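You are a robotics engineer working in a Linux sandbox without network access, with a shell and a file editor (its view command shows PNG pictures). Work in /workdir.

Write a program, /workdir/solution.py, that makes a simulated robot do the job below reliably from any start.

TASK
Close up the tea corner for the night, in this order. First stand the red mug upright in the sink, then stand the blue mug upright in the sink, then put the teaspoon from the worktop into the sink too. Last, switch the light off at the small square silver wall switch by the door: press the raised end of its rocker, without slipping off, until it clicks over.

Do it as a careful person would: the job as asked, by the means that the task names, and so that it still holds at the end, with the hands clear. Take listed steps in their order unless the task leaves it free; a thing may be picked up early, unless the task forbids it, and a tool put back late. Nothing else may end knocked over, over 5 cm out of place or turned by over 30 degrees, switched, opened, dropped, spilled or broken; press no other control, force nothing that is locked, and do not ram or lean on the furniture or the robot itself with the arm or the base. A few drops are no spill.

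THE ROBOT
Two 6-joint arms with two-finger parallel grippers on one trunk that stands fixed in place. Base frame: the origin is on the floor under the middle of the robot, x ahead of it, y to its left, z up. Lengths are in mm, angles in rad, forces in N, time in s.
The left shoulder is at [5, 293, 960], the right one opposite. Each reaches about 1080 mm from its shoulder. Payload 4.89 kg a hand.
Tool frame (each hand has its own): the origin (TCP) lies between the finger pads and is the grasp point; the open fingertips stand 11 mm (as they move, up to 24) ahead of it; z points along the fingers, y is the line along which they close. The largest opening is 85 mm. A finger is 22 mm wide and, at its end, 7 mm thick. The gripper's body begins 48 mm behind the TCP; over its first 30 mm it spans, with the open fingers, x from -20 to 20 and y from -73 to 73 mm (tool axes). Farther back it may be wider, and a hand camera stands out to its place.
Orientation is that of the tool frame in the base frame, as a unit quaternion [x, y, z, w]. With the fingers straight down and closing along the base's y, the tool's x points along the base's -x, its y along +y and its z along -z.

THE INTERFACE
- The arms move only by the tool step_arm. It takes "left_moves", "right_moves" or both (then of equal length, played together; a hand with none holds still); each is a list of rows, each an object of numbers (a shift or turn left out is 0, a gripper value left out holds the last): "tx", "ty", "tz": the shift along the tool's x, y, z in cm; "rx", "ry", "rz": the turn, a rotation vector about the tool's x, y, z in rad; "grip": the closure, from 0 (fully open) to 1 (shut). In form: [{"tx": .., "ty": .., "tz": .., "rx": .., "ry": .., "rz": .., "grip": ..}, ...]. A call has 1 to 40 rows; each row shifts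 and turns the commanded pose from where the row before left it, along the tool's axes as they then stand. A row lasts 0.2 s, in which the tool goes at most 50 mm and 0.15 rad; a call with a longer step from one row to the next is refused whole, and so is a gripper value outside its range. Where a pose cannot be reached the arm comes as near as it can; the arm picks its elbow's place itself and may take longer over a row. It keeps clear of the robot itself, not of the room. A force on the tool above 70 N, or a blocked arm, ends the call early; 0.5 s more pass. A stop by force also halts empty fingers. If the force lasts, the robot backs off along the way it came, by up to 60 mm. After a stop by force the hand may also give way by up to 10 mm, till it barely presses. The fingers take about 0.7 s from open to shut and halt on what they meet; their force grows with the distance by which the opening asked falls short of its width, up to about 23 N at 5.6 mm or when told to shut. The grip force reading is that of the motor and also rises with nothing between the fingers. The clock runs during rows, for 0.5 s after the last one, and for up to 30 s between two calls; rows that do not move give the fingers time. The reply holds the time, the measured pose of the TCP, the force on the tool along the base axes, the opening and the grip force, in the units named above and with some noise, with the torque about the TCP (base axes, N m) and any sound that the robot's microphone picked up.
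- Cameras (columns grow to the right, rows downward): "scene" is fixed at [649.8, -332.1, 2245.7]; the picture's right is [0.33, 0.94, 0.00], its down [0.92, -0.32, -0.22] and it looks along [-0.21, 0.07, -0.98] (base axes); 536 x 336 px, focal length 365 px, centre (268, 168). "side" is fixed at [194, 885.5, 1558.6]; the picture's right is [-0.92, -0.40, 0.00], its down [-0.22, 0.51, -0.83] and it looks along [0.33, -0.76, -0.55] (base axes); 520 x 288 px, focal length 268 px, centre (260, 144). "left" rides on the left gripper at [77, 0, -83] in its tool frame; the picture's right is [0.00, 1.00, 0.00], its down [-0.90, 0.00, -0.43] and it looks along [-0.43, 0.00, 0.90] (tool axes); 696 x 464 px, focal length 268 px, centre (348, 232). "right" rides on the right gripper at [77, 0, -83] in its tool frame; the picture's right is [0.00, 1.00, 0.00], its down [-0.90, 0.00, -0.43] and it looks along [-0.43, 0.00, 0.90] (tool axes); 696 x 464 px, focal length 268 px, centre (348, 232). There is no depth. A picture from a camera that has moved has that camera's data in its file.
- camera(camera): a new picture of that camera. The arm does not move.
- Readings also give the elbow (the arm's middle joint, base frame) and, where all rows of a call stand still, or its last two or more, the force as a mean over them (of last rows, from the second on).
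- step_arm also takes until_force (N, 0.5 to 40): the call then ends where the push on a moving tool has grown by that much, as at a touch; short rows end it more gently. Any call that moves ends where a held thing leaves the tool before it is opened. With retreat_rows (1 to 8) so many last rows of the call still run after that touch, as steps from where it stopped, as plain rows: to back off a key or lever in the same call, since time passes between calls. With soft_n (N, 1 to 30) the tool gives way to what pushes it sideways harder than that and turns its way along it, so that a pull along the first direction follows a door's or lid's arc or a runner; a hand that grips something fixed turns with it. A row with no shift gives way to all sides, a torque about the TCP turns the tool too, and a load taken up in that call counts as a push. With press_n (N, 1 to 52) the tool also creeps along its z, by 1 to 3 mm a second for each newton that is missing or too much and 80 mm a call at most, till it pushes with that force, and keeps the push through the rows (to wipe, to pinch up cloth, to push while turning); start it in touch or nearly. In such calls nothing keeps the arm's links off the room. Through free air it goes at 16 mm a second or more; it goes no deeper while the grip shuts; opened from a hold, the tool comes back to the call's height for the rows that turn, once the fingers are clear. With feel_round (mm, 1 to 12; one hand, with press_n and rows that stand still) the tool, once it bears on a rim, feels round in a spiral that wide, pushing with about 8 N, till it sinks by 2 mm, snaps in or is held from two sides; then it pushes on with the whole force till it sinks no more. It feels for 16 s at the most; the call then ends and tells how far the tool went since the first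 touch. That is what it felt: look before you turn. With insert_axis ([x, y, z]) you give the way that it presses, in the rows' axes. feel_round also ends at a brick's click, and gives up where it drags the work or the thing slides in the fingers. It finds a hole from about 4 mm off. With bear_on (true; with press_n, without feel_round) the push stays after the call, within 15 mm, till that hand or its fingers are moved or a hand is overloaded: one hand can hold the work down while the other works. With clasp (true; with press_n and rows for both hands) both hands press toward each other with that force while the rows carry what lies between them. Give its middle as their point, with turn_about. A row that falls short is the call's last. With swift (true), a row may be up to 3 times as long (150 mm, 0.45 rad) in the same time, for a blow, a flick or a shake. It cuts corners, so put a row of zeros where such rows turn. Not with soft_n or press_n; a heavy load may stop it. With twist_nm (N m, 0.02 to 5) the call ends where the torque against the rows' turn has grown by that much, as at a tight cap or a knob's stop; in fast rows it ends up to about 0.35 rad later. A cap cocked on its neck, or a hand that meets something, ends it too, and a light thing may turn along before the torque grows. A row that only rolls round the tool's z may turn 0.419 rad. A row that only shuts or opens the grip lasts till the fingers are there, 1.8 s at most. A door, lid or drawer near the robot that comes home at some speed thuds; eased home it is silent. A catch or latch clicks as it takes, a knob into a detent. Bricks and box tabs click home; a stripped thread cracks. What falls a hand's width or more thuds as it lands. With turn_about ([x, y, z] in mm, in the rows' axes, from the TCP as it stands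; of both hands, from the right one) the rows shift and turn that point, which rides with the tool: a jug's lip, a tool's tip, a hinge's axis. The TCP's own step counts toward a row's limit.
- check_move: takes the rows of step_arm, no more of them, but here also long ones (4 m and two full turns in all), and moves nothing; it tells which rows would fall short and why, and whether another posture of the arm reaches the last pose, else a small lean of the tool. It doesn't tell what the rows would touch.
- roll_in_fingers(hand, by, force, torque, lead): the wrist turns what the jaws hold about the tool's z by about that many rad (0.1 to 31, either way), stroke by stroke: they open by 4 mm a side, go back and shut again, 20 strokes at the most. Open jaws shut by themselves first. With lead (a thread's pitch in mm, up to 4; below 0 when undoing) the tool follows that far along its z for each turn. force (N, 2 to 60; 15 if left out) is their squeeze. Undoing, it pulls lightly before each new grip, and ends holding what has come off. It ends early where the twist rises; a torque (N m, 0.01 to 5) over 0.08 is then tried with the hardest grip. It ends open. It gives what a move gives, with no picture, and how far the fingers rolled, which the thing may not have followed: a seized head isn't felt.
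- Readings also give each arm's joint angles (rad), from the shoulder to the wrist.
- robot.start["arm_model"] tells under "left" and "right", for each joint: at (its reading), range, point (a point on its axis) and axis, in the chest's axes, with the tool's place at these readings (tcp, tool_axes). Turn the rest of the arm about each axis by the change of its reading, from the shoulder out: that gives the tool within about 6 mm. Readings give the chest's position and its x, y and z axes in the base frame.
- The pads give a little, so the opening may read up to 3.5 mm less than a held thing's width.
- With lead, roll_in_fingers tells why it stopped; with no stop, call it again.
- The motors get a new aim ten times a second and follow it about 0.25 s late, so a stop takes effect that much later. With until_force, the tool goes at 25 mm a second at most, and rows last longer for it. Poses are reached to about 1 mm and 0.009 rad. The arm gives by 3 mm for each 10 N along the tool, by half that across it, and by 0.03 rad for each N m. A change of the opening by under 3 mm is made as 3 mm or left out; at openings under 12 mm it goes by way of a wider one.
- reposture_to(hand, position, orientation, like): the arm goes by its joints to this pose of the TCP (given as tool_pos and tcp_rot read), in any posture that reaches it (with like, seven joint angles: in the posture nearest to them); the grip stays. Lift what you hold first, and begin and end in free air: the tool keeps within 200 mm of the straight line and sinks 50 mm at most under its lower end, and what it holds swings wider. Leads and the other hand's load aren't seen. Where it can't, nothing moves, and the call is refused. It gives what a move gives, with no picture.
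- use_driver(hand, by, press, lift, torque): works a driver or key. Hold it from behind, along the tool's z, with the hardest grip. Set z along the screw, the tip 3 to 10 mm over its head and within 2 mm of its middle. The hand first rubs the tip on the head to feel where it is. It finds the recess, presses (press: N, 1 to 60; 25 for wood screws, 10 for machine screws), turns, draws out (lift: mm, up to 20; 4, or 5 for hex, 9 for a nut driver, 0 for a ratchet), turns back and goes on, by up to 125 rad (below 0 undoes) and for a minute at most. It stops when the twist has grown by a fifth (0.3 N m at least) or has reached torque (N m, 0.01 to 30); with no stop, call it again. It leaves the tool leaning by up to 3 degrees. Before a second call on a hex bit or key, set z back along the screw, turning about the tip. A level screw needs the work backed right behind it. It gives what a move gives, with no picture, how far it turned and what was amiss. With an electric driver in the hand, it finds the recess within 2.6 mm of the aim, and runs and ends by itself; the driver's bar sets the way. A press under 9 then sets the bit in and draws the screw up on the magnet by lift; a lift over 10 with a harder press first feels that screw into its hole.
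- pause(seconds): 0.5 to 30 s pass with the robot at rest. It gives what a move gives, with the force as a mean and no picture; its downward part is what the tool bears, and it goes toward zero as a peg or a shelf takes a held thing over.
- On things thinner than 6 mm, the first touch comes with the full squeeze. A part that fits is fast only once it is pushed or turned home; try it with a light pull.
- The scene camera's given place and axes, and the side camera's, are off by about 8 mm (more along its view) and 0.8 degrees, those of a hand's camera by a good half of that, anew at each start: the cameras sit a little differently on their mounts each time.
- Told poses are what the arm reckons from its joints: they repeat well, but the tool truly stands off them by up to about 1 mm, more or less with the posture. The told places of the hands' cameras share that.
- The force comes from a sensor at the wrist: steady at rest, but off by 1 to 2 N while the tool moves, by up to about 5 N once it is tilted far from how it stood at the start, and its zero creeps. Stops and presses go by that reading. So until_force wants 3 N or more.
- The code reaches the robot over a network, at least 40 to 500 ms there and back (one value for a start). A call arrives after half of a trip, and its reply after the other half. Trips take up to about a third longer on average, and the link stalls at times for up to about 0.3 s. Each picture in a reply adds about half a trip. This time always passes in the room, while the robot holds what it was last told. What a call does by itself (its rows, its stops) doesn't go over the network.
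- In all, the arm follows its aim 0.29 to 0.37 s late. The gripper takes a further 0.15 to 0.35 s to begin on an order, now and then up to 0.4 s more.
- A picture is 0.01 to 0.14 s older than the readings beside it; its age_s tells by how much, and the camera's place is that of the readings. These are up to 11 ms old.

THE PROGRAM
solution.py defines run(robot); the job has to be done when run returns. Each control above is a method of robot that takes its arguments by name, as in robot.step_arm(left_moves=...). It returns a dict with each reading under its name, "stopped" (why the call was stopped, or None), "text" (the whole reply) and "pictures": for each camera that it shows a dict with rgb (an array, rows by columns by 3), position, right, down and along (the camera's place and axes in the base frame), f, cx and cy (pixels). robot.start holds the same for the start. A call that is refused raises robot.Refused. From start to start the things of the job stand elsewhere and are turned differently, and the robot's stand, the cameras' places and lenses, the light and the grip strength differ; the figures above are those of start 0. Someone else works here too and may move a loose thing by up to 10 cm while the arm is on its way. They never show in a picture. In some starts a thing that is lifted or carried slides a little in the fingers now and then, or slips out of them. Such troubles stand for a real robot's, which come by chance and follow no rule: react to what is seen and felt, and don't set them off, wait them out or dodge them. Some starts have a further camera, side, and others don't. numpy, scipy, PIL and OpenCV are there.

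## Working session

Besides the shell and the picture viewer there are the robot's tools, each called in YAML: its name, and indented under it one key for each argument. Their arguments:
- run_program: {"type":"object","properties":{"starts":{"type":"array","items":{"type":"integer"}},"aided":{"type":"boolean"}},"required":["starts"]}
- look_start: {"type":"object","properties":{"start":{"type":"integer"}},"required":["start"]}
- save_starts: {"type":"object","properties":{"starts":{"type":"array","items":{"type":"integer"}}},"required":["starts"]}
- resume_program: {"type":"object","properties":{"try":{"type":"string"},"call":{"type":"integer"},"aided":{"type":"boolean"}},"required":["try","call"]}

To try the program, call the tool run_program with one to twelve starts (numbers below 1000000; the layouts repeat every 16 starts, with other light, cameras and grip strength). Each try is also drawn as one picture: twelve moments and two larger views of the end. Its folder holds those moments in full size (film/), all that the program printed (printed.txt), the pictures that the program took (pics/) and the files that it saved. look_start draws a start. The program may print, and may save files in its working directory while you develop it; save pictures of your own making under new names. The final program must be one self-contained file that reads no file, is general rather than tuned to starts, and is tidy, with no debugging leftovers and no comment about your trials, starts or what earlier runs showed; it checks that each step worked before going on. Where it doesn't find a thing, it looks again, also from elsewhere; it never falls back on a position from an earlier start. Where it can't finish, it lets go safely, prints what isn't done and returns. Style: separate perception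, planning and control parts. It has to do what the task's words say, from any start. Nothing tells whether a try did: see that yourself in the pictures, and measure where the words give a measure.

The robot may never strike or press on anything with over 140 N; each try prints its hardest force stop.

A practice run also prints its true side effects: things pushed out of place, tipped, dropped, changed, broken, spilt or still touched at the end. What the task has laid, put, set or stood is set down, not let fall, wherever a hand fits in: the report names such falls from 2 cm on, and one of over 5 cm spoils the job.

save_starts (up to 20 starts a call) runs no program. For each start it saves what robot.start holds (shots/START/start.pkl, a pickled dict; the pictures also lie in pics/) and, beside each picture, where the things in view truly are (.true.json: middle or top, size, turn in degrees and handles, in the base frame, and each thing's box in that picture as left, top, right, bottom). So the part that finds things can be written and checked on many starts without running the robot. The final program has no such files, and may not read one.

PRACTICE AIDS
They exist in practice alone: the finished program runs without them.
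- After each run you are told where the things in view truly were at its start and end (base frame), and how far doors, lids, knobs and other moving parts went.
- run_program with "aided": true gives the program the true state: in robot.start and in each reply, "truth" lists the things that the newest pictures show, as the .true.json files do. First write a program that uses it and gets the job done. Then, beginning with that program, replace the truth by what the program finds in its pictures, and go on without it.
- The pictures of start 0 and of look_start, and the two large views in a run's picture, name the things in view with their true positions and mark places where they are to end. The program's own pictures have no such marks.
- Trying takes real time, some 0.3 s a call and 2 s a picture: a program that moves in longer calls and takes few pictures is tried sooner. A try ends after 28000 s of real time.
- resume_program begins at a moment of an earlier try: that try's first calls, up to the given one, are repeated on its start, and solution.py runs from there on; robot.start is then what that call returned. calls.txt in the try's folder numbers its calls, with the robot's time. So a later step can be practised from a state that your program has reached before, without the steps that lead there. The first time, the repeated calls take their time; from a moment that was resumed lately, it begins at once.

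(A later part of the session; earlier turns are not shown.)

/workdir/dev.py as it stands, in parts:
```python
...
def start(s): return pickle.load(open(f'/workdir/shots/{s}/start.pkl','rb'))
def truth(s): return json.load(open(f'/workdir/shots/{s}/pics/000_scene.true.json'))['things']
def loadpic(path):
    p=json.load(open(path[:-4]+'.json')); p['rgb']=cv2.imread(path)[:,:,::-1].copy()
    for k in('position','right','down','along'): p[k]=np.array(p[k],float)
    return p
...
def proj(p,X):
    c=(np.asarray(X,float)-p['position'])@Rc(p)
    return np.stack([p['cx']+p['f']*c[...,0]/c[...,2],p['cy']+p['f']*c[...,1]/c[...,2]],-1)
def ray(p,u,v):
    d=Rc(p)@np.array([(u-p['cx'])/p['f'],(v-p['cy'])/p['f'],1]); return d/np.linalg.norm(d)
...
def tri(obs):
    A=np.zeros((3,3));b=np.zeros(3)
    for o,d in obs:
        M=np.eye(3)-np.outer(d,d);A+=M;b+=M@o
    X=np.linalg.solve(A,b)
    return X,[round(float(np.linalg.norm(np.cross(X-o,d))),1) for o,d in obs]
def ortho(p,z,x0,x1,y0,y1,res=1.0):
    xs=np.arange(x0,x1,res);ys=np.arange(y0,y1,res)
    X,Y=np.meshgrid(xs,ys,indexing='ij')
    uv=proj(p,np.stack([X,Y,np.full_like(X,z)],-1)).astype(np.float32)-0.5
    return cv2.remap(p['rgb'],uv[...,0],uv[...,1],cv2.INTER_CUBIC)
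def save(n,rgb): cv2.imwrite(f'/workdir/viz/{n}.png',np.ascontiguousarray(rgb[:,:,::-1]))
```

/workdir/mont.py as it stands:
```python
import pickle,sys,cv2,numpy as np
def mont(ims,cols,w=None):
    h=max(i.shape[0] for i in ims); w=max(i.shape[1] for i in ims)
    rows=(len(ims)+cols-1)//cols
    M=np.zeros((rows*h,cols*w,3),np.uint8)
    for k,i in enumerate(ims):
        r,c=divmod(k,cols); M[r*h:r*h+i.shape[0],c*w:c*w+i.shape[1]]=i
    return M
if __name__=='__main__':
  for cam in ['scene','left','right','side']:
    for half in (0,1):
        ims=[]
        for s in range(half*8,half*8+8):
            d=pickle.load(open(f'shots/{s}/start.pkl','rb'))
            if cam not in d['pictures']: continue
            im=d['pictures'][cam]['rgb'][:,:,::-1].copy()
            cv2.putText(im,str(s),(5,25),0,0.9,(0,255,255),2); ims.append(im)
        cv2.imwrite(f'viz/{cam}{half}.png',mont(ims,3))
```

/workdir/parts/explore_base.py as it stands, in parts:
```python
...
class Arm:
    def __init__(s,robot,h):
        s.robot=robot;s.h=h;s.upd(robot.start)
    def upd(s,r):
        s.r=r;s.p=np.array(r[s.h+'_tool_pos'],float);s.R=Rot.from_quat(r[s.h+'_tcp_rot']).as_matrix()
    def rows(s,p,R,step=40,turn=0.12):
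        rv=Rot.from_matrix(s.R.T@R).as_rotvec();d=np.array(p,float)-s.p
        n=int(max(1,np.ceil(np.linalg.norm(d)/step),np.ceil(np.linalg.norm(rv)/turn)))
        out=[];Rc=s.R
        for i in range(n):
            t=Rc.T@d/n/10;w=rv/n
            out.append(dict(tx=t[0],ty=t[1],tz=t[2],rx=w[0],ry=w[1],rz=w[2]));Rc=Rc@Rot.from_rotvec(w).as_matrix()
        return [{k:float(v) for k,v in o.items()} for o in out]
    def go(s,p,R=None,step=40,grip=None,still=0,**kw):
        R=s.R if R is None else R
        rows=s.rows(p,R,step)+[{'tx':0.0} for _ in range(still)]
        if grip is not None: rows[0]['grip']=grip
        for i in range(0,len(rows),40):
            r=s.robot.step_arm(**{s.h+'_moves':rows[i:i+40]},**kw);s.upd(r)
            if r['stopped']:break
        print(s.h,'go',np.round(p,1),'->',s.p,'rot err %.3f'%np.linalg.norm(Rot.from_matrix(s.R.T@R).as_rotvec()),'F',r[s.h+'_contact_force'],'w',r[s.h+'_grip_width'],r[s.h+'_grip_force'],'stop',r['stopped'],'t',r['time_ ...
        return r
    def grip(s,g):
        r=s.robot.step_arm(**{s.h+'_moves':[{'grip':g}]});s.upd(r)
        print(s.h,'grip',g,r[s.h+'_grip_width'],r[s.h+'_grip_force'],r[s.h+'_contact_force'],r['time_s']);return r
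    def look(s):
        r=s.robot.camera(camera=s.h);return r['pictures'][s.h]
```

View /workdir/viz/a.png

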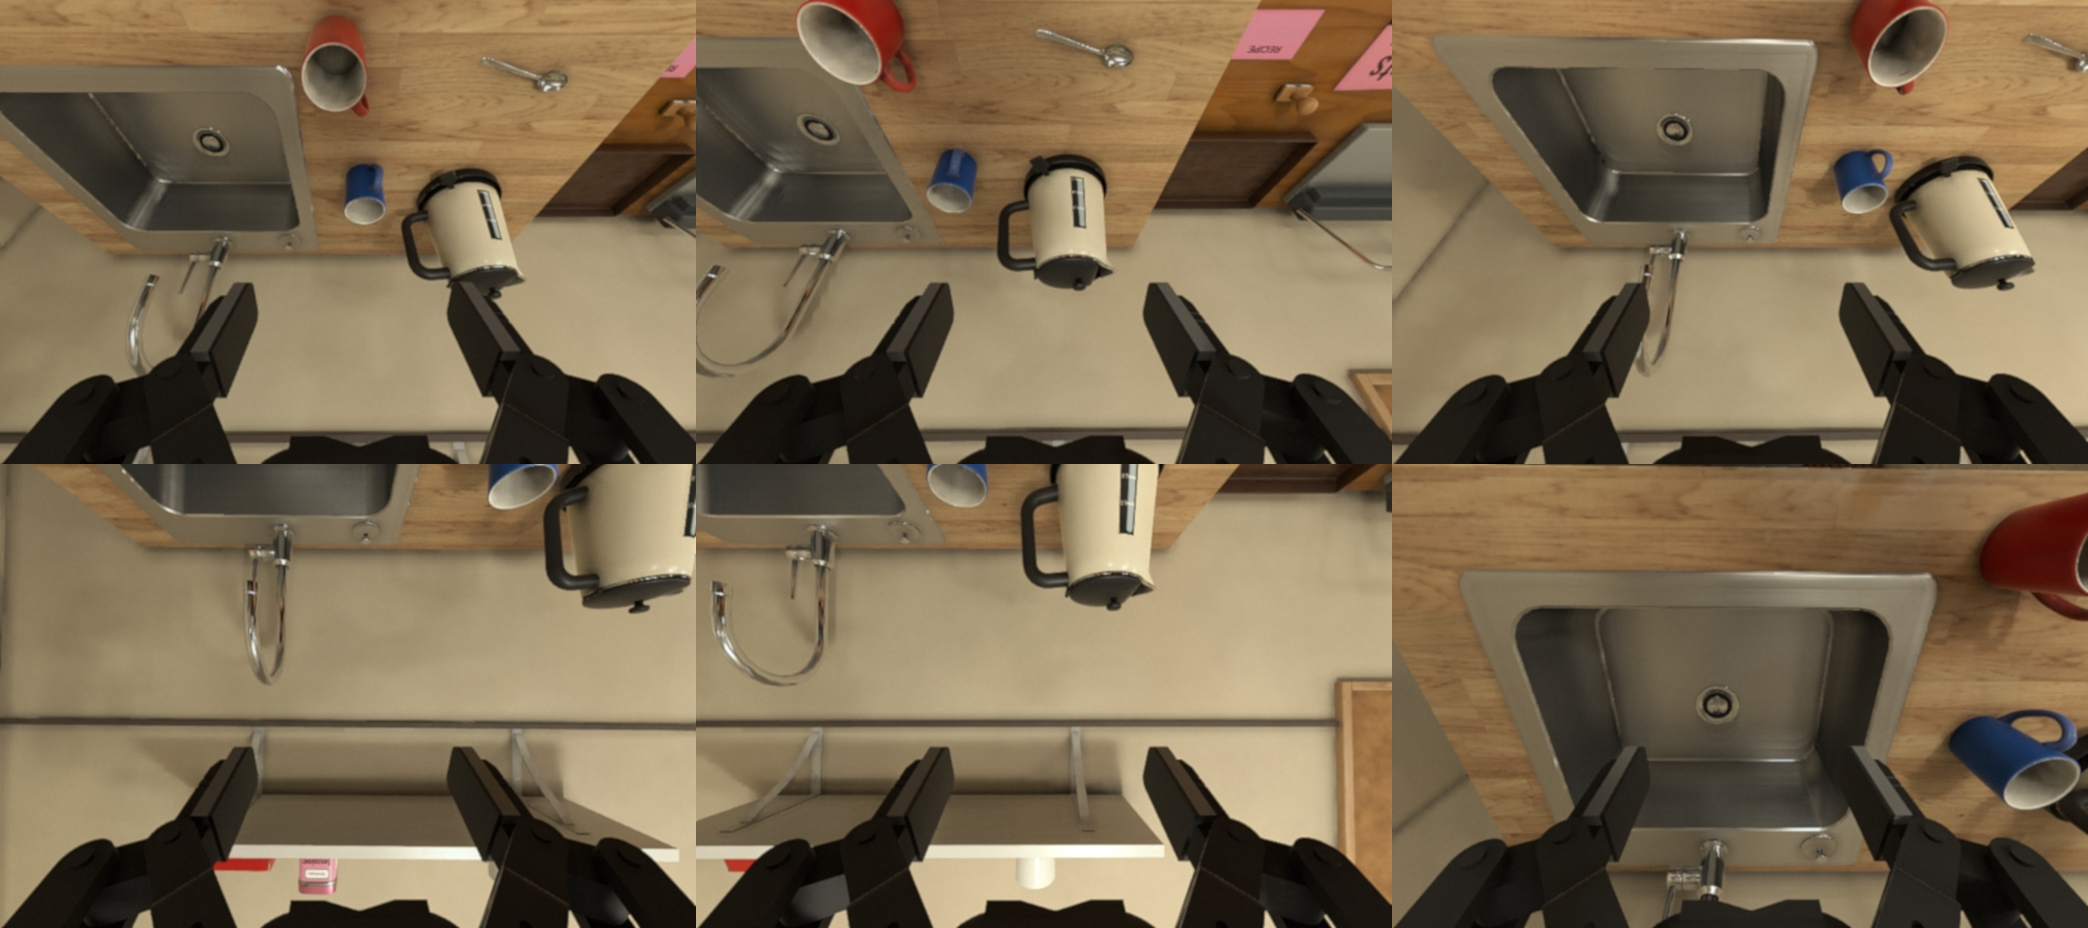

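```bash
cd /workdir; cat > t.py <<'E'
from dev import *
np.set_printoptions(precision=1,suppress=True)
P=[loadpic(f'runs/002_start0/pics/{n}_left.png') for n in ['004','007','009','011','014','019']]
def o(x,y):
    k=(y//464)*3+x//696; p=P[k]; return p['position'],ray(p,x%696,y%464)
S=np.array([711,-105,0])
for n,l in dict(spout_tip=[(153,277),(717,267),(1648,266),(252,582),(718,584)],tapbase=[(223,239),(842,232),(1680,233),(283,527),(824,529),(1714,845)],
  taptop=[(268,680),(780,681),(1648,372),(732,371)],lever_tip=[(181,293),(786,284),(794,598)],lever_root=[(191,258),(803,250),(252,553),(790,552),(1670,880)],
  knob=[(1080,285),(2005,286),(639,607),(1113,604),(495,294)],khandle_top=[(418,272),(1009,264),(1917,265),(562,582),(1036,581)],khandle_low=[(407,217),(1004,211),(1896,216),(553,509),(1028,505)],
  kswitch=[(437,176),(1038,162),(1930,166)],kspout=[(524,279),(1113,271),(1153,587),(2034,270)],
  shelf_corner=[(678,849),(1163,845)],br1_low=[(258,730),(817,730)],br2_low=[(517,730),(1075,729)],br2_front=[(583,832),(1089,831)],br2_top=[(520,793),(1078,792)],
  drain=[(211,141),(818,129),(1674,130),(1718,705)],dknob=[(290,241),(907,233),(1750,233),(366,532),(905,531),(1820,847)],wtcorner=[(1136,246),(1152,549)]).items():
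    X,e=tri([o(*a) for a in l]); print(n,X-S,e)
p=loadpic('runs/002_start0/pics/000_left.png'); 
ims=[]
for s in [0,3]:
  p=start(s)['pictures']['right']; c=truth(s)[1]['top']
  im=ortho(p,910,c[0]-400,c[0]+350,c[1]-500,c[1]+850,1.0)
  for x in range(0,750,50): cv2.line(im,(0,x),(12,x),(0,255,0)); cv2.putText(im,str(x-400),(14,x+4),0,.4,(0,255,0))
  for y in range(0,1350,50): cv2.line(im,(y,0),(y,12),(0,255,0)); cv2.putText(im,str(y-500),(y-10,24),0,.4,(0,255,0))
  ims.append(im)
p=start(3)['pictures']['left'];im2=ortho(p,910,c[0]-400,c[0]+350,c[1]-500,c[1]+850,1.0)
ims[1][30:,700:]=im2[30:,700:]
save('a',ims[1])
E
python3 t.py
```

```text
spout_tip [  37.1    2.7 1117. ] [1.9, 0.5, 1.4, 1.6, 0.1]
tapbase [236.8  -3.2 901. ] [3.3, 1.3, 4.4, 3.4, 1.1, 2.5]
taptop [ 158.5   -5.4 1257.6] [1.5, 9.8, 3.2, 9.2]
lever_tip [ 234.2  -66.5 1061.1] [3.8, 3.9, 0.2]
lever_root [224.3 -66.7 967. ] [3.6, 0.7, 1.0, 5.6, 4.7]
knob [  60.2  617.4 1142.5] [1.4, 1.4, 0.8, 2.3, 1.4]
khandle_top [  65.2  490.8 1098.8] [4.0, 2.5, 6.4, 7.6, 1.8]
khandle_low [ 50.5 477.5 985.3] [10.9, 2.2, 8.1, 4.7, 1.3]
kswitch [ -8.  544.3 907.7] [2.2, 3.4, 3.6]
kspout [  53.2  677.5 1117.1] [0.2, 1.2, 0.5, 0.5]
shelf_corner [  85.8  702.8 1539.4] [0.0, 0.0]
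br1_low [ 317.2  -79.1 1371.1] [1.1, 1.1]
br2_low [ 319.   582.4 1367.9] [0.7, 0.7]
br2_front [ 132.   586.3 1536.4] [1.5, 1.5]
br2_top [ 319.5  589.3 1527.9] [1.0, 1.0]
drain [ 26.   -1.9 738.9] [2.4, 1.7, 3.4, 4.0]
dknob [223.8 189.3 915.1] [1.1, 2.0, 2.5, 2.0, 2.2, 1.5]
wtcorner [327.9 815.  894.1] [24.8, 24.8]
```

View /workdir/viz/a.png

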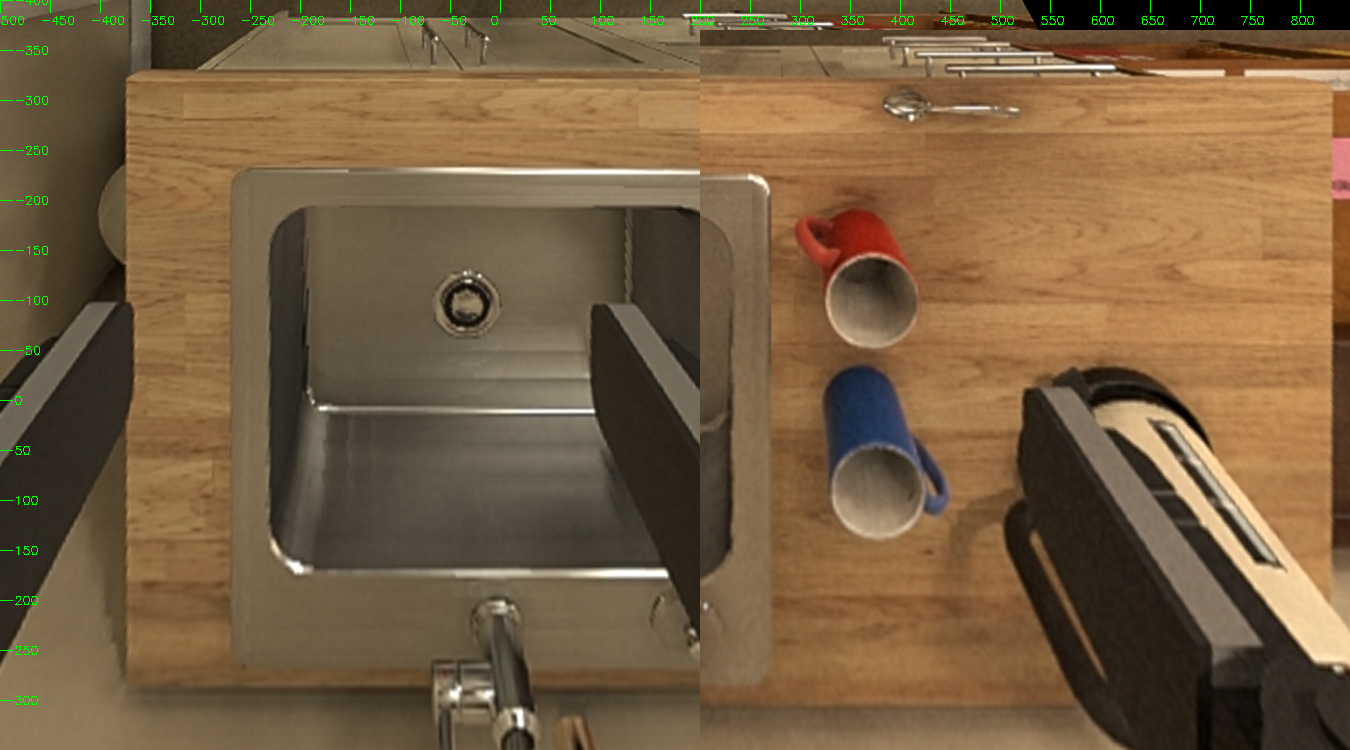

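```bash
cd /workdir
cat > kin.py <<'E'
import numpy as np
from scipy.spatial.transform import Rotation as Rot
DOWN=np.diag([-1.,1,-1])
def rv(v): return Rot.from_rotvec(v).as_matrix()
def rz(a): return rv([0,0,a])
def ry(a): return rv([0,a,0])
def rx(a): return rv([a,0,0])
class Kin:
    def __init__(s,m,chest):
        J=[0,1,3,4,5,6]
        s.at=np.array(m['at'])[J];s.rng=np.array(m['range'])[J];s.pt=np.array(m['point'])[J]+chest;s.ax=np.array(m['axis'])[J]
        s.ax/=np.linalg.norm(s.ax,axis=1)[:,None]
        s.tcp=np.array(m['tcp'])+chest;s.R0=np.array(m['tool_axes']).T
    def fk(s,q):
        R=np.eye(3);t=np.zeros(3);P=[];A=[]
        for i in range(6):
            P.append(R@s.pt[i]+t);A.append(R@s.ax[i])
            Ri=rv(s.ax[i]*(q[i]-s.at[i]));t=t+R@(s.pt[i]-Ri@s.pt[i]);R=R@Ri
        return R@s.tcp+t,R@s.R0,np.array(P),np.array(A)
    def ik(s,p,R,q):
        q=np.array(q,float)
        for it in range(60):
            x,Rx,P,A=s.fk(q)
            e=np.r_[p-x,200*Rot.from_matrix(R@Rx.T).as_rotvec()]
            if np.linalg.norm(e)<0.05: return q,True
            J=np.r_[np.cross(A,x-P).T,200*A.T]
            d=np.linalg.solve(J.T@J+25*np.eye(6),J.T@e);d*=min(1,0.3/np.abs(d).max())
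            q=np.clip(q+d,s.rng[:,0],s.rng[:,1])
        return q,False
E
cat > t.py <<'E'
from dev import *
from kin import *
np.set_printoptions(precision=2,suppress=True,linewidth=150)
d=start(0);K=Kin(d['arm_model']['right'],np.array(d['chest position']))
x,R,P,A=K.fk([-0.155, -0.284, 1.885, 2.077, 2.548, 0.998]);print(x,P,'cam',x+R@[77,0,-83])
for sw in [(510,-836),(610,-936)]:
 for back in [200,100,25]:
  for yaw in [0,0.3]:
    Rt=rz(-np.pi/2+yaw)@ry(-np.pi/2)@DOWN
    p=np.array([sw[0],sw[1],1223])-Rt[:,2]*back
    for seed in ([-0.155, -0.284, 1.885, 2.077, 2.548, 0.998],):
        q,ok=K.ik(p,Rt,seed);print(sw,back,yaw,ok,q,K.fk(q)[2][2:].round().tolist())
E
python3 t.py
```

```text
[ 468.36 -551.26 1281.47] [[  60.   -420.    959.9 ]
 [  81.34 -283.66  959.9 ]
 [ -56.6  -394.66 1367.83]
 [ 330.6  -455.16 1356.05]
 [ 350.17 -329.69 1356.03]
 [ 450.57 -429.29 1352.18]] cam [ 451.19 -442.3  1255.93]
(510, -836) 200 0 True [-0.24  0.29  1.95  3.81  2.9  -0.  ] [[181.0, -443.0, 1367.0], [479.0, -517.0, 1123.0], [510.0, -394.0, 1123.0], [510.0, -494.0, 1223.0]]
(510, -836) 200 0.3 True [-0.41 -0.    2.31  3.87  2.43 -0.  ] [[61.0, -413.0, 1385.0], [328.0, -530.0, 1123.0], [379.0, -414.0, 1123.0], [409.0, -509.0, 1223.0]]
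(510, -836) 100 0 True [-0.46  0.31  1.93  3.81  2.68 -0.  ] [[177.0, -470.0, 1365.0], [454.0, -608.0, 1123.0], [510.0, -494.0, 1123.0], [510.0, -594.0, 1223.0]]
(510, -836) 100 0.3 True [-0.63  0.1   2.2   3.87  2.21  0.  ] [[97.0, -438.0, 1383.0], [334.0, -612.0, 1123.0], [409.0, -509.0, 1123.0], [438.0, -605.0, 1223.0]]
(510, -836) 25 0 True [-0.61  0.34  1.88  3.79  2.54 -0.  ] [[181.0, -495.0, 1360.0], [438.0, -673.0, 1123.0], [510.0, -569.0, 1123.0], [510.0, -669.0, 1223.0]]
(510, -836) 25 0.3 True [-0.75  0.2   2.08  3.85  2.09  0.  ] [[125.0, -471.0, 1377.0], [345.0, -674.0, 1123.0], [431.0, -581.0, 1123.0], [461.0, -676.0, 1223.0]]
(610, -936) 200 0 True [-0.38  0.51  1.62  3.7   2.76 -0.  ] [[254.0, -490.0, 1331.0], [563.0, -612.0, 1123.0], [610.0, -494.0, 1123.0], [610.0, -594.0, 1223.0]]
(610, -936) 200 0.3 True [-0.54  0.25  2.01  3.83  2.3   0.  ] [[154.0, -468.0, 1372.0], [414.0, -623.0, 1123.0], [479.0, -514.0, 1123.0], [509.0, -609.0, 1223.0]]
(610, -936) 100 0 True [-0.54  0.55  1.55  3.67  2.6  -0.  ] [[255.0, -529.0, 1322.0], [545.0, -703.0, 1123.0], [610.0, -594.0, 1123.0], [610.0, -694.0, 1223.0]]
(610, -936) 100 0.3 True [-0.68  0.37  1.84  3.78  2.16  0.  ] [[184.0, -511.0, 1356.0], [429.0, -708.0, 1123.0], [509.0, -609.0, 1123.0], [538.0, -705.0, 1223.0]]
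(610, -936) 25 0 True [-0.65  0.61  1.45  3.63  2.49 -0.  ] [[258.0, -561.0, 1308.0], [533.0, -770.0, 1123.0], [610.0, -669.0, 1123.0], [610.0, -769.0, 1223.0]]
(610, -936) 25 0.3 True [-0.76  0.47  1.68  3.72  2.08  0.  ] [[206.0, -548.0, 1338.0], [444.0, -773.0, 1123.0], [531.0, -681.0, 1123.0], [561.0, -776.0, 1223.0]]
```

```bash
cd /workdir; cat parts/explore_base.py > solution.py; cat >> solution.py <<'E'
def run(robot):
    L=Arm(robot,'left');R=Arm(robot,'right')
    sw=np.array([t for t in robot.start['truth'] if 'switch' in t['name']][0]['centre'])
    def ori(yaw,pitch,roll=0): return rz(-np.pi/2+yaw)@ry(-np.pi/2+pitch)@DOWN@rz(roll)
    R.go([400,-400,1330]);R.grip(1.0)
    for back,yaw,pitch,roll,dz in [(380,0.7,0.7,0,0),(300,0.5,0.5,0,0),(200,0.45,0.4,0,0),(120,0.4,0.3,0,-20),(70,0.35,0.3,0,-20),(70,0.7,0.3,0,-20),(70,0.35,0.3,-1.57,-20),(70,0.35,0.3,0,-20)]:
        Rt=ori(yaw,pitch,roll);R.go(sw+[0,0,dz]-Rt[:,2]*back,Rt,still=2);R.look();print(R.r['right_joint angles'])
    Rt=ori(0.35,0.3)
    corners=np.array([[a*11,b*7,24] for a in(-1,1) for b in(-1,1)])@Rt.T
    c=corners[np.argmin(corners[:,1])];print(c)
    R.go(sw+[0,25,-19]-c,Rt,still=2);R.look()
    for i in range(30):
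        r=R.go(R.p*[0,1,0]+(sw+[0,25,-19]-c)*[1,0,1]+[0,-1.5 if i else -12,0],Rt,still=2)
        extra=[k for k in r if 'left' not in k and 'right' not in k and k not in('stopped','text','time_s','truth','pictures','chest position','chest axes')]
        print('   ',[(k,r[k]) for k in extra],[t['now'] for t in r['truth'] if 'switch' in t['name']])
        if r['right_contact_force'][1]>25: break
    R.go(R.p+[0,25,0],Rt);R.look();robot.camera(camera='scene')
    for back,yaw,pitch,roll,dz in [(70,0.35,0.3,0,-20),(70,0.7,0.3,0,-20),(120,0.4,0.3,0,-20)]:
        Rt=ori(yaw,pitch,roll);R.go(sw+[0,0,dz]-Rt[:,2]*back,Rt,still=2);R.look();print(R.r['right_joint angles'])
E
```

```text
(no output)
```

run_program:
  starts: [0]
  aided: true

```text
start 0: the program ran to its end; ended at 55 s after 47 calls; force stops 0; side effects: none; picture: runs/003_start0/film.png
truly, at the start (base frame, mm): mug middle [478.0, 242.0, 957.0], turned 35.0 degrees; sink bowl inside top [711.0, -105.0, 740.0], turned -90.0 degrees; mug middle [685.0, 287.0, 957.0], turned 160.0 degrees; teaspoon middle [493.0, 508.0, 917.0], turned 78.0 degrees; door light switch rocker middle [510.0, -836.0, 1243.0], turned to 7.0 degrees (shut -7.0, open 7.0)
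truly, at the end (base frame, mm): mug middle [478.0, 242.0, 957.0], turned 35.0 degrees; sink bowl inside top [711.0, -105.0, 740.0], turned -90.0 degrees; mug middle [685.0, 287.0, 957.0], turned 160.0 degrees; teaspoon middle [493.0, 508.0, 917.0], turned 78.0 degrees; door light switch rocker middle [510.0, -836.0, 1243.0], turned to 7.0 degrees (shut -7.0, open 7.0)
truly, parts that move: door light switch rocker turns from -7 (shut) to 7 (open) degrees: 7 at the start, 7 to 7 on the way, 7 at the end
rot err 0.007 F [-2.1, -1.6, -2.6] w 0.0 18.9 stop None t 31.6 []
    [] [7.0]
right go [ 507.6 -804.1 1220.6] -> [ 508.5 -804.3 1220.9] rot err 0.008 F [-1.1, -1.6, -2.8] w 0.0 18.4 stop None t 32.9 []
    [] [7.0]
right go [ 507.6 -805.8 1220.6] -> [ 506.7 -805.5 1219.9] rot err 0.006 F [-1.6, -1.6, -3.4] w 0.0 18.5 stop None t 34.2 []
    [] [7.0]
right go [ 507.6 -807.  1220.6] -> [ 507.5 -806.9 1221. ] rot err 0.006 F [-1.8, -1.3, -3.5] w 0.0 18.4 stop None t 35.5 []
    [] [7.0]
right go [ 507.6 -808.4 1220.6] -> [ 508.3 -808.  1220.8] rot err 0.009 F [-2.1, -1.5, -3.4] w 0.0 18.9 stop None t 36.8 []
    [] [7.0]
right go [ 507.6 -809.5 1220.6] -> [ 507.5 -810.  1220.1] rot err 0.006 F [-1.7, -1.8, -3.0] w 0.0 18.7 stop None t 38.0 []
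    [] [7.0]
right go [ 507.6 -811.5 1220.6] -> [ 507.6 -810.7 1221. ] rot err 0.005 F [-1.3, 1.0, -3.4] w 0.0 18.6 stop None t 39.3 []
    [] [7.0]
right go [ 507.6 -812.2 1220.6] -> [ 507.6 -810.9 1221.2] rot err 0.010 F [-2.7, 3.5, -4.2] w 0.0 18.1 stop None t 40.6 []
    [] [7.0]
right go [ 507.6 -812.4 1220.6] -> [ 507.5 -811.1 1220.8] rot err 0.008 F [-2.0, 6.3, -2.6] w 0.0 18.5 stop None t 41.9 []
    [] [7.0]
right go [ 507.6 -812.6 1220.6] -> [ 507.5 -811.1 1220.9] rot err 0.007 F [-3.8, 10.2, -3.0] w 0.0 18.6 stop None t 43.2 []
    [] [7.0]
right go [ 507.6 -812.6 1220.6] -> [ 507.6 -811.1 1221.1] rot err 0.002 F [-2.7, 14.3, -2.2] w 0.0 18.8 stop None t 44.4 []
    [] [7.0]
right go [ 507.6 -812.6 1220.6] -> [ 507.6 -811.1 1221.1] rot err 0.004 F [-5.0, 18.1, -3.2] w 0.0 18.4 stop None t 45.7 []
    [] [7.0]
right go [ 507.6 -812.6 1220.6] -> [ 507.4 -811.2 1220.9] rot err 0.008 F [-3.4, 21.6, -1.7] w 0.0 18.6 stop None t 47.0 []
    [] [7.0]
right go [ 507.6 -812.7 1220.6] -> [ 507.4 -811.4 1220.8] rot err 0.008 F [-5.0, 25.5, -2.5] w 0.0 18.4 stop None t 48.3 []
    [] [7.0]
right go [ 507.4 -786.4 1220.8] -> [ 508.3 -796.7 1218.2] rot err 0.009 F [-1.9, -1.5, -3.3] w 0.0 19.2 stop None t 49.3 []
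right go [ 487.1 -773.2 1243.7] -> [ 487.2 -773.3 1243. ] rot err 0.004 F [-1.3, -2.2, -3.3] w 0.0 18.6 stop None t 51.0 []
[-0.74, -0.098, 0.0, 2.093, 3.225, 2.03, 0.157]
right go [ 466.9 -784.9 1243.7] -> [ 466.5 -785.1 1244.3] rot err 0.004 F [-0.5, -1.8, -3.4] w 0.0 18.8 stop None t 52.8 []
[-1.063, -0.243, 0.0, 2.21, 3.231, 1.389, -0.059]
right go [ 465.4 -730.4 1258.5] -> [ 466.1 -730.2 1258.5] rot err 0.006 F [-1.4, -1.5, -3.2] w 0.0 18.5 stop None t 54.6 []
[-0.714, -0.23, 0.0, 2.161, 3.166, 2.011, 0.147]
```

```bash
cd /workdir; grep -v '^    ' runs/003_start0/printed.txt | head -22 | cut -c1-170; python3 -c "
from dev import *
f=sorted(glob.glob('runs/003_start0/pics/*_right.png'));print(f)
ims=[]
for n in f[1:10]:
    p=loadpic(n);u,v=proj(p,[510,-836,1243]).astype(int);d=np.linalg.norm(p['position']-[510,-836,1243]);h=int(268*85/d)
    im=cv2.getRectSubPix(p['rgb'],(2*h,2*h),(float(u),float(v)));ims.append(cv2.resize(im,(420,420),interpolation=cv2.INTER_CUBIC))
save('a',mont(ims,5))
"
```

```text
right go [ 400 -400 1330] -> [ 399.6 -399.8 1329.8] rot err 0.004 F [0.5, 0.3, 0.1] w 85.2 0.1 stop None t 2.1 []
right grip 1.0 0.0 18.4 [0.1, 0.6, -0.7] 3.8
right go [ 322.8 -613.7 1487.8] -> [ 323.9 -613.2 1488.4] rot err 0.005 F [0.0, -1.2, -2.7] w 0.0 18.2 stop None t 7.0 []
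[-1.414, -0.679, 0.0, 1.442, 1.552, 1.162, -0.375]
right go [ 383.8 -605.  1386.8] -> [ 383.  -605.9 1386.9] rot err 0.002 F [-0.7, -1.7, -2.8] w 0.0 18.2 stop None t 8.8 []
[-0.644, -0.628, 0.0, 1.906, 2.307, 1.944, 0.215]
right go [ 429.9 -670.1 1320.9] -> [ 430.4 -669.8 1320.9] rot err 0.007 F [-1.0, -1.6, -3.1] w 0.0 18.7 stop None t 10.7 []
[-0.684, -0.468, 0.0, 2.077, 2.745, 1.967, 0.183]
right go [ 465.4 -730.4 1258.5] -> [ 464.7 -731.1 1258.5] rot err 0.004 F [-1.5, -1.2, -3.2] w 0.0 18.7 stop None t 12.4 []
[-0.721, -0.232, 0.0, 2.166, 3.176, 1.998, 0.14]
right go [ 487.1 -773.2 1243.7] -> [ 486.9 -773.  1243.9] rot err 0.005 F [-1.8, -2.0, -3.1] w 0.0 18.7 stop None t 14.0 []
[-0.738, -0.098, 0.0, 2.094, 3.231, 2.033, 0.152]
right go [ 466.9 -784.9 1243.7] -> [ 466.7 -784.9 1244. ] rot err 0.003 F [-0.2, -1.7, -3.8] w 0.0 18.5 stop None t 15.8 []
[-1.065, -0.243, 0.0, 2.211, 3.232, 1.384, -0.056]
right go [ 487.1 -773.2 1243.7] -> [ 487.9 -773.1 1243.4] rot err 0.004 F [-2.2, -1.8, -3.1] w 0.0 18.8 stop None t 19.6 []
[-0.737, -0.093, 0.0, 2.093, 3.236, 2.035, -1.414]
right go [ 487.1 -773.2 1243.7] -> [ 487.  -773.  1243.7] rot err 0.001 F [-1.1, -1.1, -3.1] w 0.0 18.2 stop None t 23.6 []
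[-0.74, -0.099, 0.0, 2.094, 3.227, 2.028, 0.154]
[  2.40104345 -26.99193316   3.41621642]
right go [ 507.6 -784.  1220.6] -> [ 508.  -784.5 1220.6] rot err 0.001 F [-1.7, -1.6, -3.4] w 0.0 18.6 stop None t 25.1 []
right go [ 507.6 -796.5 1220.6] -> [ 506.9 -796.2 1220.7] rot err 0.001 F [-1.5, -1.6, -3.0] w 0.0 18.5 stop None t 26.5 []
right go [ 507.6 -797.7 1220.6] -> [ 507.5 -797.4 1220.6] rot err 0.001 F [-1.2, -1.6, -2.8] w 0.0 18.7 stop None t 27.8 []
['runs/003_start0/pics/000_right.png', 'runs/003_start0/pics/005_right.png', 'runs/003_start0/pics/007_right.png', 'runs/003_start0/pics/009_right.png', 'runs/003_start0/pics/012_right.png', 'runs/003_start0/pics/014_right.png', 'runs/003_start0/pics/016_right.png', 'runs/003_start0/pics/019_right.png', 'runs/003_start0/pics/021_right.png', 'runs/003_start0/pics/024_right.png', 'runs/003_start0/pics/048_right.png', 'runs/003_start0/pics/051_right.png', 'runs/003_start0/pics/053_right.png', 'runs/003_start0/pics/056_right.png']
```

View /workdir/viz/a.png

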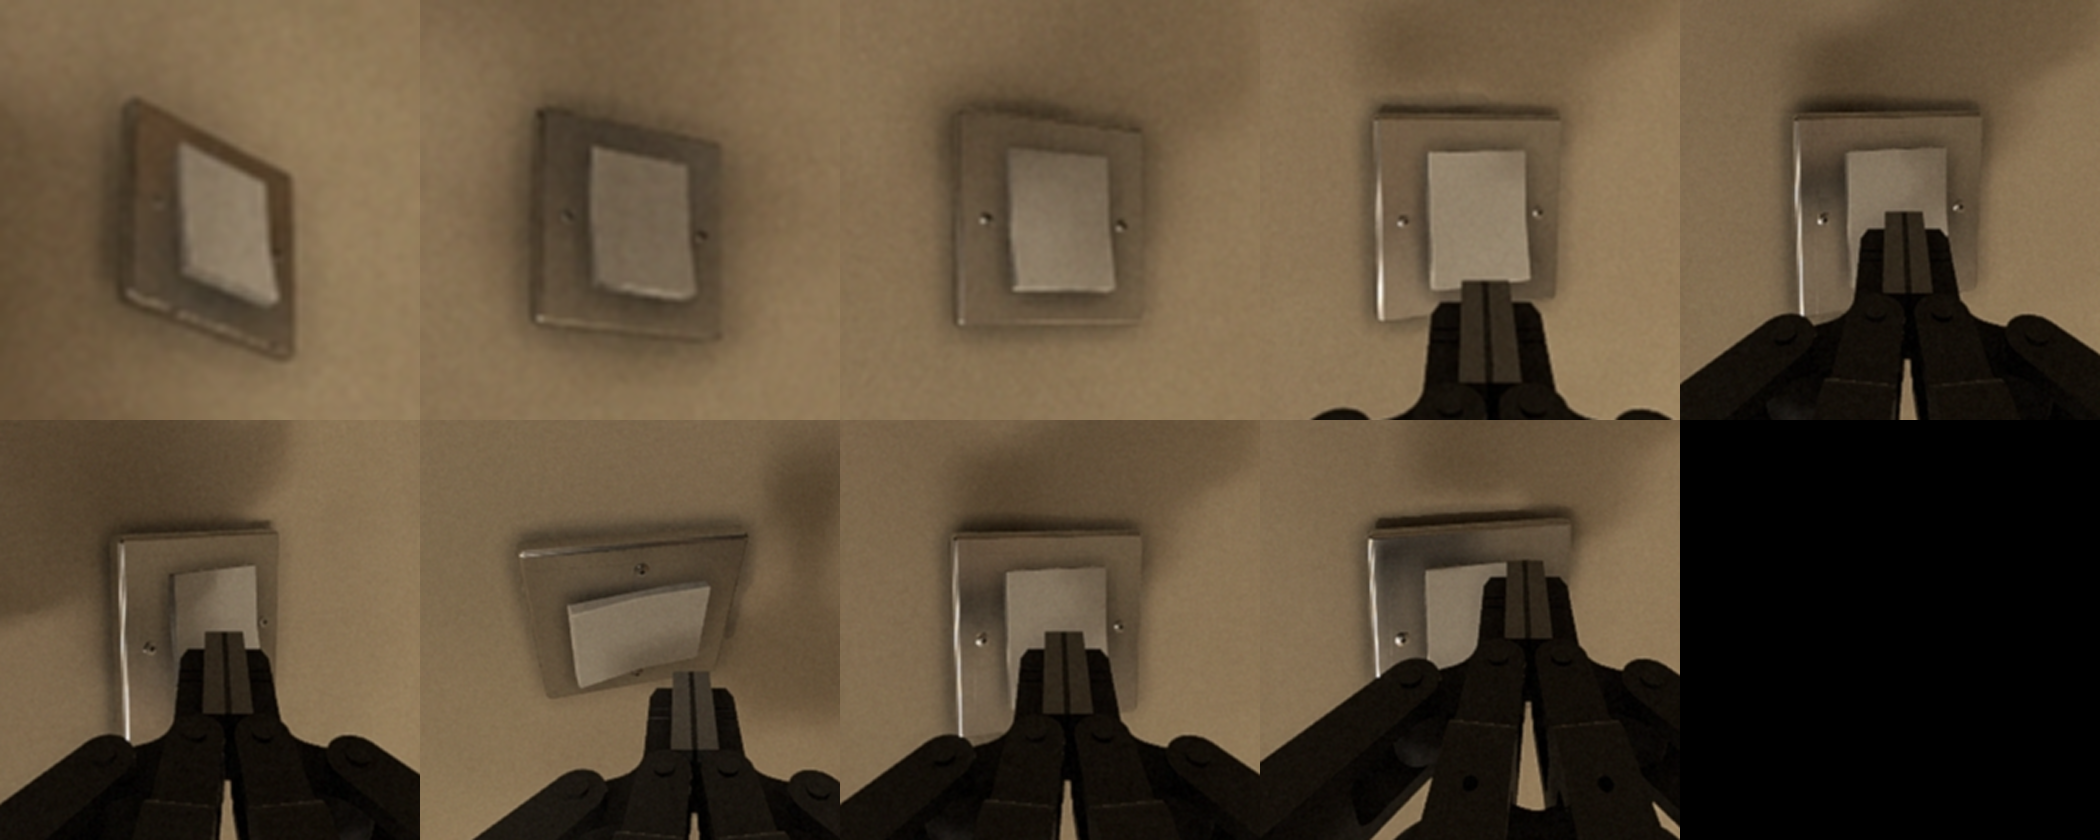

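```bash
cd /workdir
python3 - <<'E'
s=open('/workdir/parts/explore_base.py').read()
s=s.replace("s.robot=robot;s.h=h;s.upd(robot.start)","s.robot=robot;s.h=h;s.upd(robot.start);s.cp,s.cR=s.p,s.R")
s=s.replace("rv=Rot.from_matrix(s.R.T@R).as_rotvec();d=np.array(p,float)-s.p","rv=Rot.from_matrix(s.cR.T@R).as_rotvec();d=np.array(p,float)-s.cp").replace("out=[];Rc=s.R","out=[];Rc=s.cR").replace("R=s.R if R is None","R=s.cR if R is None")
s=s.replace("            if r['stopped']:break\n","            if r['stopped']:break\n        s.cp,s.cR=(s.p,s.R) if r['stopped'] else (np.array(p,float),R)\n        extra=[(k,r[k]) for k in r if 'left' not in k and 'right' not in k and k not in('stopped','text','time_s','truth','pictures','chest position','chest axes')]\n")
s=s.replace("list(r['pictures']))","extra)")
open('/workdir/parts/explore_base.py','w').write(s)
E
cat parts/explore_base.py > solution.py; cat >> solution.py <<'E'
def run(robot):
    L=Arm(robot,'left');R=Arm(robot,'right')
    T=robot.start['truth']
    sw=np.array([t for t in T if 'switch' in t['name']][0]['centre'])
    sink=np.array([t for t in T if 'sink' in t['name']][0]['top'])
    def ori(yaw,pitch,roll=0): return rz(-np.pi/2+yaw)@ry(-np.pi/2+pitch)@DOWN@rz(roll)
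    R.go([400,-450,1330]);R.grip(1.0)
    for k,m in enumerate([t for t in T if t['name']=='mug']):
        a=np.radians(m['yaw']);c=np.array(m['centre'])-19*np.array([np.cos(a),np.sin(a),0])
        Rt=DOWN
        g=np.array([c[0],c[1]+37*(1 if k==0 else -1),1005-10.])
        L.go(g+[0,0,150],Rt,still=2);L.look()
        L.go(g+[0,0,60],Rt,still=2,grip=0.55);L.look()
        L.go(g,Rt,still=2,until_force=6);L.look()
        L.grip(1.0);L.go(g,still=3);L.look()
        L.go(g+[0,0,40],still=3);L.look();print(L.r['left_ft_torque'],[t for t in L.r['truth'] if t['name']=='mug'])
        d=np.array([sink[0]-90,sink[1]+(-60 if k==0 else 110)+37*(1 if k==0 else -1),g[2]+40])
        L.go(d,still=3,step=30);L.look()
        L.go(d-[0,0,190],still=3,step=30)
        L.go(d-[0,0,225],until_force=4,step=4);L.go(L.cp,still=3);L.look();print([t for t in L.r['truth'] if t['name']=='mug'])
        L.grip(0.6);L.go(d+[0,0,60]);L.grip(0);L.look()
    m=[t for t in T if t['name']=='teaspoon'][0]
    a=np.radians(m['yaw']);g=np.array(m['handles'][0]);Rt=rz(a)@DOWN
    L.go(g+[0,0,200],Rt);L.look();L.go(g+[0,0,100],Rt);L.look();L.go(g+[0,0,40],Rt,grip=0.7,still=3);L.look()
    L.go(g,Rt,until_force=4,step=3);L.go(L.cp,still=3);L.go(L.cp+[0,0,2.5],still=3);L.look();L.grip(1.0);L.look();L.go(L.cp+[0,0,40],still=3);L.look();print([t for t in L.r['truth'] if t['name']=='teaspoon'])
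    L.go(L.cp-[0,0,50],until_force=4,step=3);L.grip(0.7);L.go(L.cp+[0,0,200])
    for back,yaw,pitch,roll,dz in [(300,0.5,0.5,0,0),(120,0.4,0.3,0,20)]:
        Rt=ori(yaw,pitch,roll);R.go(sw+[0,0,dz]-Rt[:,2]*back,Rt,still=2);R.look();print(R.r['right_joint angles'])
    Rt=ori(0.35,0.3)
    corners=np.array([[a*11,b*7,24] for a in(-1,1) for b in(-1,1)])@Rt.T
    c=corners[np.argmin(corners[:,1])];print(c)
    R.go(sw+[0,12,20]-c,Rt,still=2);R.look()
    for i in range(30):
        r=R.go(R.cp+[0,-1,0],Rt,still=2)
        now=[t['now'] for t in r['truth'] if 'switch' in t['name']];print(now)
        if r['right_contact_force'][1]>15 and now[0]<0: break
    R.go(R.cp+[0,25,0],Rt);R.look();robot.camera(camera='scene')
    for back,yaw,pitch,roll,dz in [(120,0.4,0.3,0,20)]:
        Rt=ori(yaw,pitch,roll);R.go(sw+[0,0,dz]-Rt[:,2]*back,Rt,still=2);R.look();print(R.r['right_joint angles'])
E
```

```text
(no output)
```

run_program:
  starts: [0]
  aided: true

```text
start 0: the program ran to its end; ended at 120 s after 92 calls; force stops 0; side effects: none; picture: runs/004_start0/film.png
truly, at the start (base frame, mm): mug middle [478.0, 242.0, 957.0], turned 35.0 degrees; sink bowl inside top [711.0, -105.0, 740.0], turned -90.0 degrees; mug middle [685.0, 287.0, 957.0], turned 160.0 degrees; teaspoon middle [493.0, 508.0, 917.0], turned 78.0 degrees; door light switch rocker middle [510.0, -836.0, 1243.0], turned to 7.0 degrees (shut -7.0, open 7.0)
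truly, at the end (base frame, mm): mug middle [637.0, -153.0, 787.0], turned 36.0 degrees; sink bowl inside top [711.0, -105.0, 740.0], turned -90.0 degrees; mug middle [603.0, 8.0, 787.0], turned 160.0 degrees; teaspoon middle [493.0, 508.0, 917.0], turned 78.0 degrees; door light switch rocker middle [510.0, -836.0, 1243.0], turned to -7.0 degrees (shut -7.0, open 7.0); kettle switch middle [669.0, 443.0, 948.0], turned to 0.0 degrees (shut 0.0, open 14.0); kettle lid middle [767.0, 495.0, 1125.0], turned to -0.0 degrees (shut 0.0, open 82.0); kettle middle [766.0, 467.0, 1024.0], turned -90.0 degrees; kettle base middle [766.0, 498.0, 921.0], turned -90.0 degrees; top tea counter drawer middle [644.0, 475.0, 779.0], slid to 0.0 (shut 0.0, open 475.0)
truly, parts that move: door light switch rocker turns from -7 (shut) to 7 (open) degrees: 7 at the start, -7 to 7 on the way, -7 at the end; kettle switch turns from 0 (shut) to 14 (open) degrees: 0 at the start, 0 to 0 on the way, 0 at the end; kettle lid turns from 0 (shut) to 82 (open) degrees: -0 at the start, -0 to -0 on the way, -0 at the end; top tea counter drawer slides from 0 (shut) to 475 (open) mm: 0 at the start, 0 to 0 on the way, 0 at the end; tap spout turns from 0 (shut) to 60 (open) degrees: 0 at the start, 0 to 0 on the way, 0 at the end; tap lever turns from 0 (shut) to 40 (open) degrees: 0 at the start, 0 to 0 on the way, 0 at the end; second tea counter drawer slides from 0 (shut) to 475 (open) mm: 0 at the start, 0 to 0 on the way, 0 at the end; left tea counter sink cupboard door turns from 0 (shut) to 94 (open) degrees: 0 at the start, 0 to 0 on the way, 0 at the end
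, 0.0]
right go [ 507.6 -802.  1259.6] -> [ 507.8 -801.8 1258.5] rot err 0.006 F [-1.6, -1.0, -2.5] w 0.0 18.7 stop None t 97.5 []
[7.0, 0.0]
right go [ 507.6 -803.  1259.6] -> [ 507.2 -802.8 1259.6] rot err 0.006 F [-1.2, -1.5, -2.9] w 0.0 19.1 stop None t 98.8 []
[7.0, 0.0]
right go [ 507.6 -804.  1259.6] -> [ 507.9 -804.1 1259.6] rot err 0.006 F [-1.4, -1.8, -3.2] w 0.0 18.7 stop None t 100.1 []
[7.0, 0.0]
right go [ 507.6 -805.  1259.6] -> [ 507.3 -805.  1259.5] rot err 0.006 F [-1.8, -1.2, -3.1] w 0.0 18.3 stop None t 101.4 []
[7.0, 0.0]
right go [ 507.6 -806.  1259.6] -> [ 507.2 -805.5 1259.5] rot err 0.006 F [-1.1, -0.2, -3.1] w 0.0 18.2 stop None t 102.6 []
[6.8, 0.0]
right go [ 507.6 -807.  1259.6] -> [ 507.2 -805.9 1259.6] rot err 0.003 F [-3.1, 1.0, -4.1] w 0.0 19.0 stop None t 103.9 []
[6.5, 0.0]
right go [ 507.6 -808.  1259.6] -> [ 507.4 -806.6 1259.6] rot err 0.006 F [-2.5, 3.6, -4.2] w 0.0 18.8 stop None t 105.2 []
[5.9, 0.0]
right go [ 507.6 -809.  1259.6] -> [ 507.4 -806.6 1259.5] rot err 0.007 F [-2.1, 4.3, -2.5] w 0.0 18.4 stop None t 106.5 []
[5.9, 0.0]
right go [ 507.6 -810.  1259.6] -> [ 507.9 -810.  1258.9] rot err 0.006 F [-1.3, -1.1, -2.9] w 0.0 18.9 stop None t 107.8 [('heard', 'click')]
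[-7.0, 0.0]
right go [ 507.6 -811.  1259.6] -> [ 507.8 -810.4 1258.9] rot err 0.006 F [-0.1, 0.7, -3.1] w 0.0 18.8 stop None t 109.0 []
[-7.0, 0.0]
right go [ 507.6 -812.  1259.6] -> [ 507.8 -810.9 1259. ] rot err 0.006 F [-2.3, 4.3, -4.3] w 0.0 19.0 stop None t 110.3 []
[-7.0, 0.0]
right go [ 507.6 -813.  1259.6] -> [ 507.8 -810.9 1259. ] rot err 0.006 F [-2.7, 5.0, -5.0] w 0.0 18.5 stop None t 111.6 []
[-7.0, 0.0]
right go [ 507.6 -814.  1259.6] -> [ 507.8 -811.  1259. ] rot err 0.007 F [-1.9, 7.4, -5.1] w 0.0 18.4 stop None t 112.9 []
[-7.0, 0.0]
right go [ 507.6 -815.  1259.6] -> [ 507.8 -811.  1259. ] rot err 0.005 F [-4.2, 10.9, -5.9] w 0.0 19.0 stop None t 114.1 []
[-7.0, 0.0]
right go [ 507.6 -816.  1259.6] -> [ 507.8 -811.  1259. ] rot err 0.007 F [-3.6, 13.5, -6.4] w 0.0 19.1 stop None t 115.4 []
[-7.0, 0.0]
right go [ 507.6 -817.  1259.6] -> [ 507.7 -811.  1259. ] rot err 0.008 F [-2.8, 16.0, -6.6] w 0.0 18.5 stop None t 116.7 []
[-7.0, 0.0]
right go [ 507.6 -792.  1259.6] -> [ 507.9 -792.1 1259.2] rot err 0.001 F [-1.8, -2.1, -2.9] w 0.0 18.3 stop None t 117.7 []
right go [ 465.4 -730.4 1298.5] -> [ 466.  -730.6 1298.4] rot err 0.003 F [-0.9, -1.8, -3.4] w 0.0 18.3 stop None t 119.6 []
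[-0.717, -0.262, 0.0, 2.079, 3.058, 2.004, 0.141]
```

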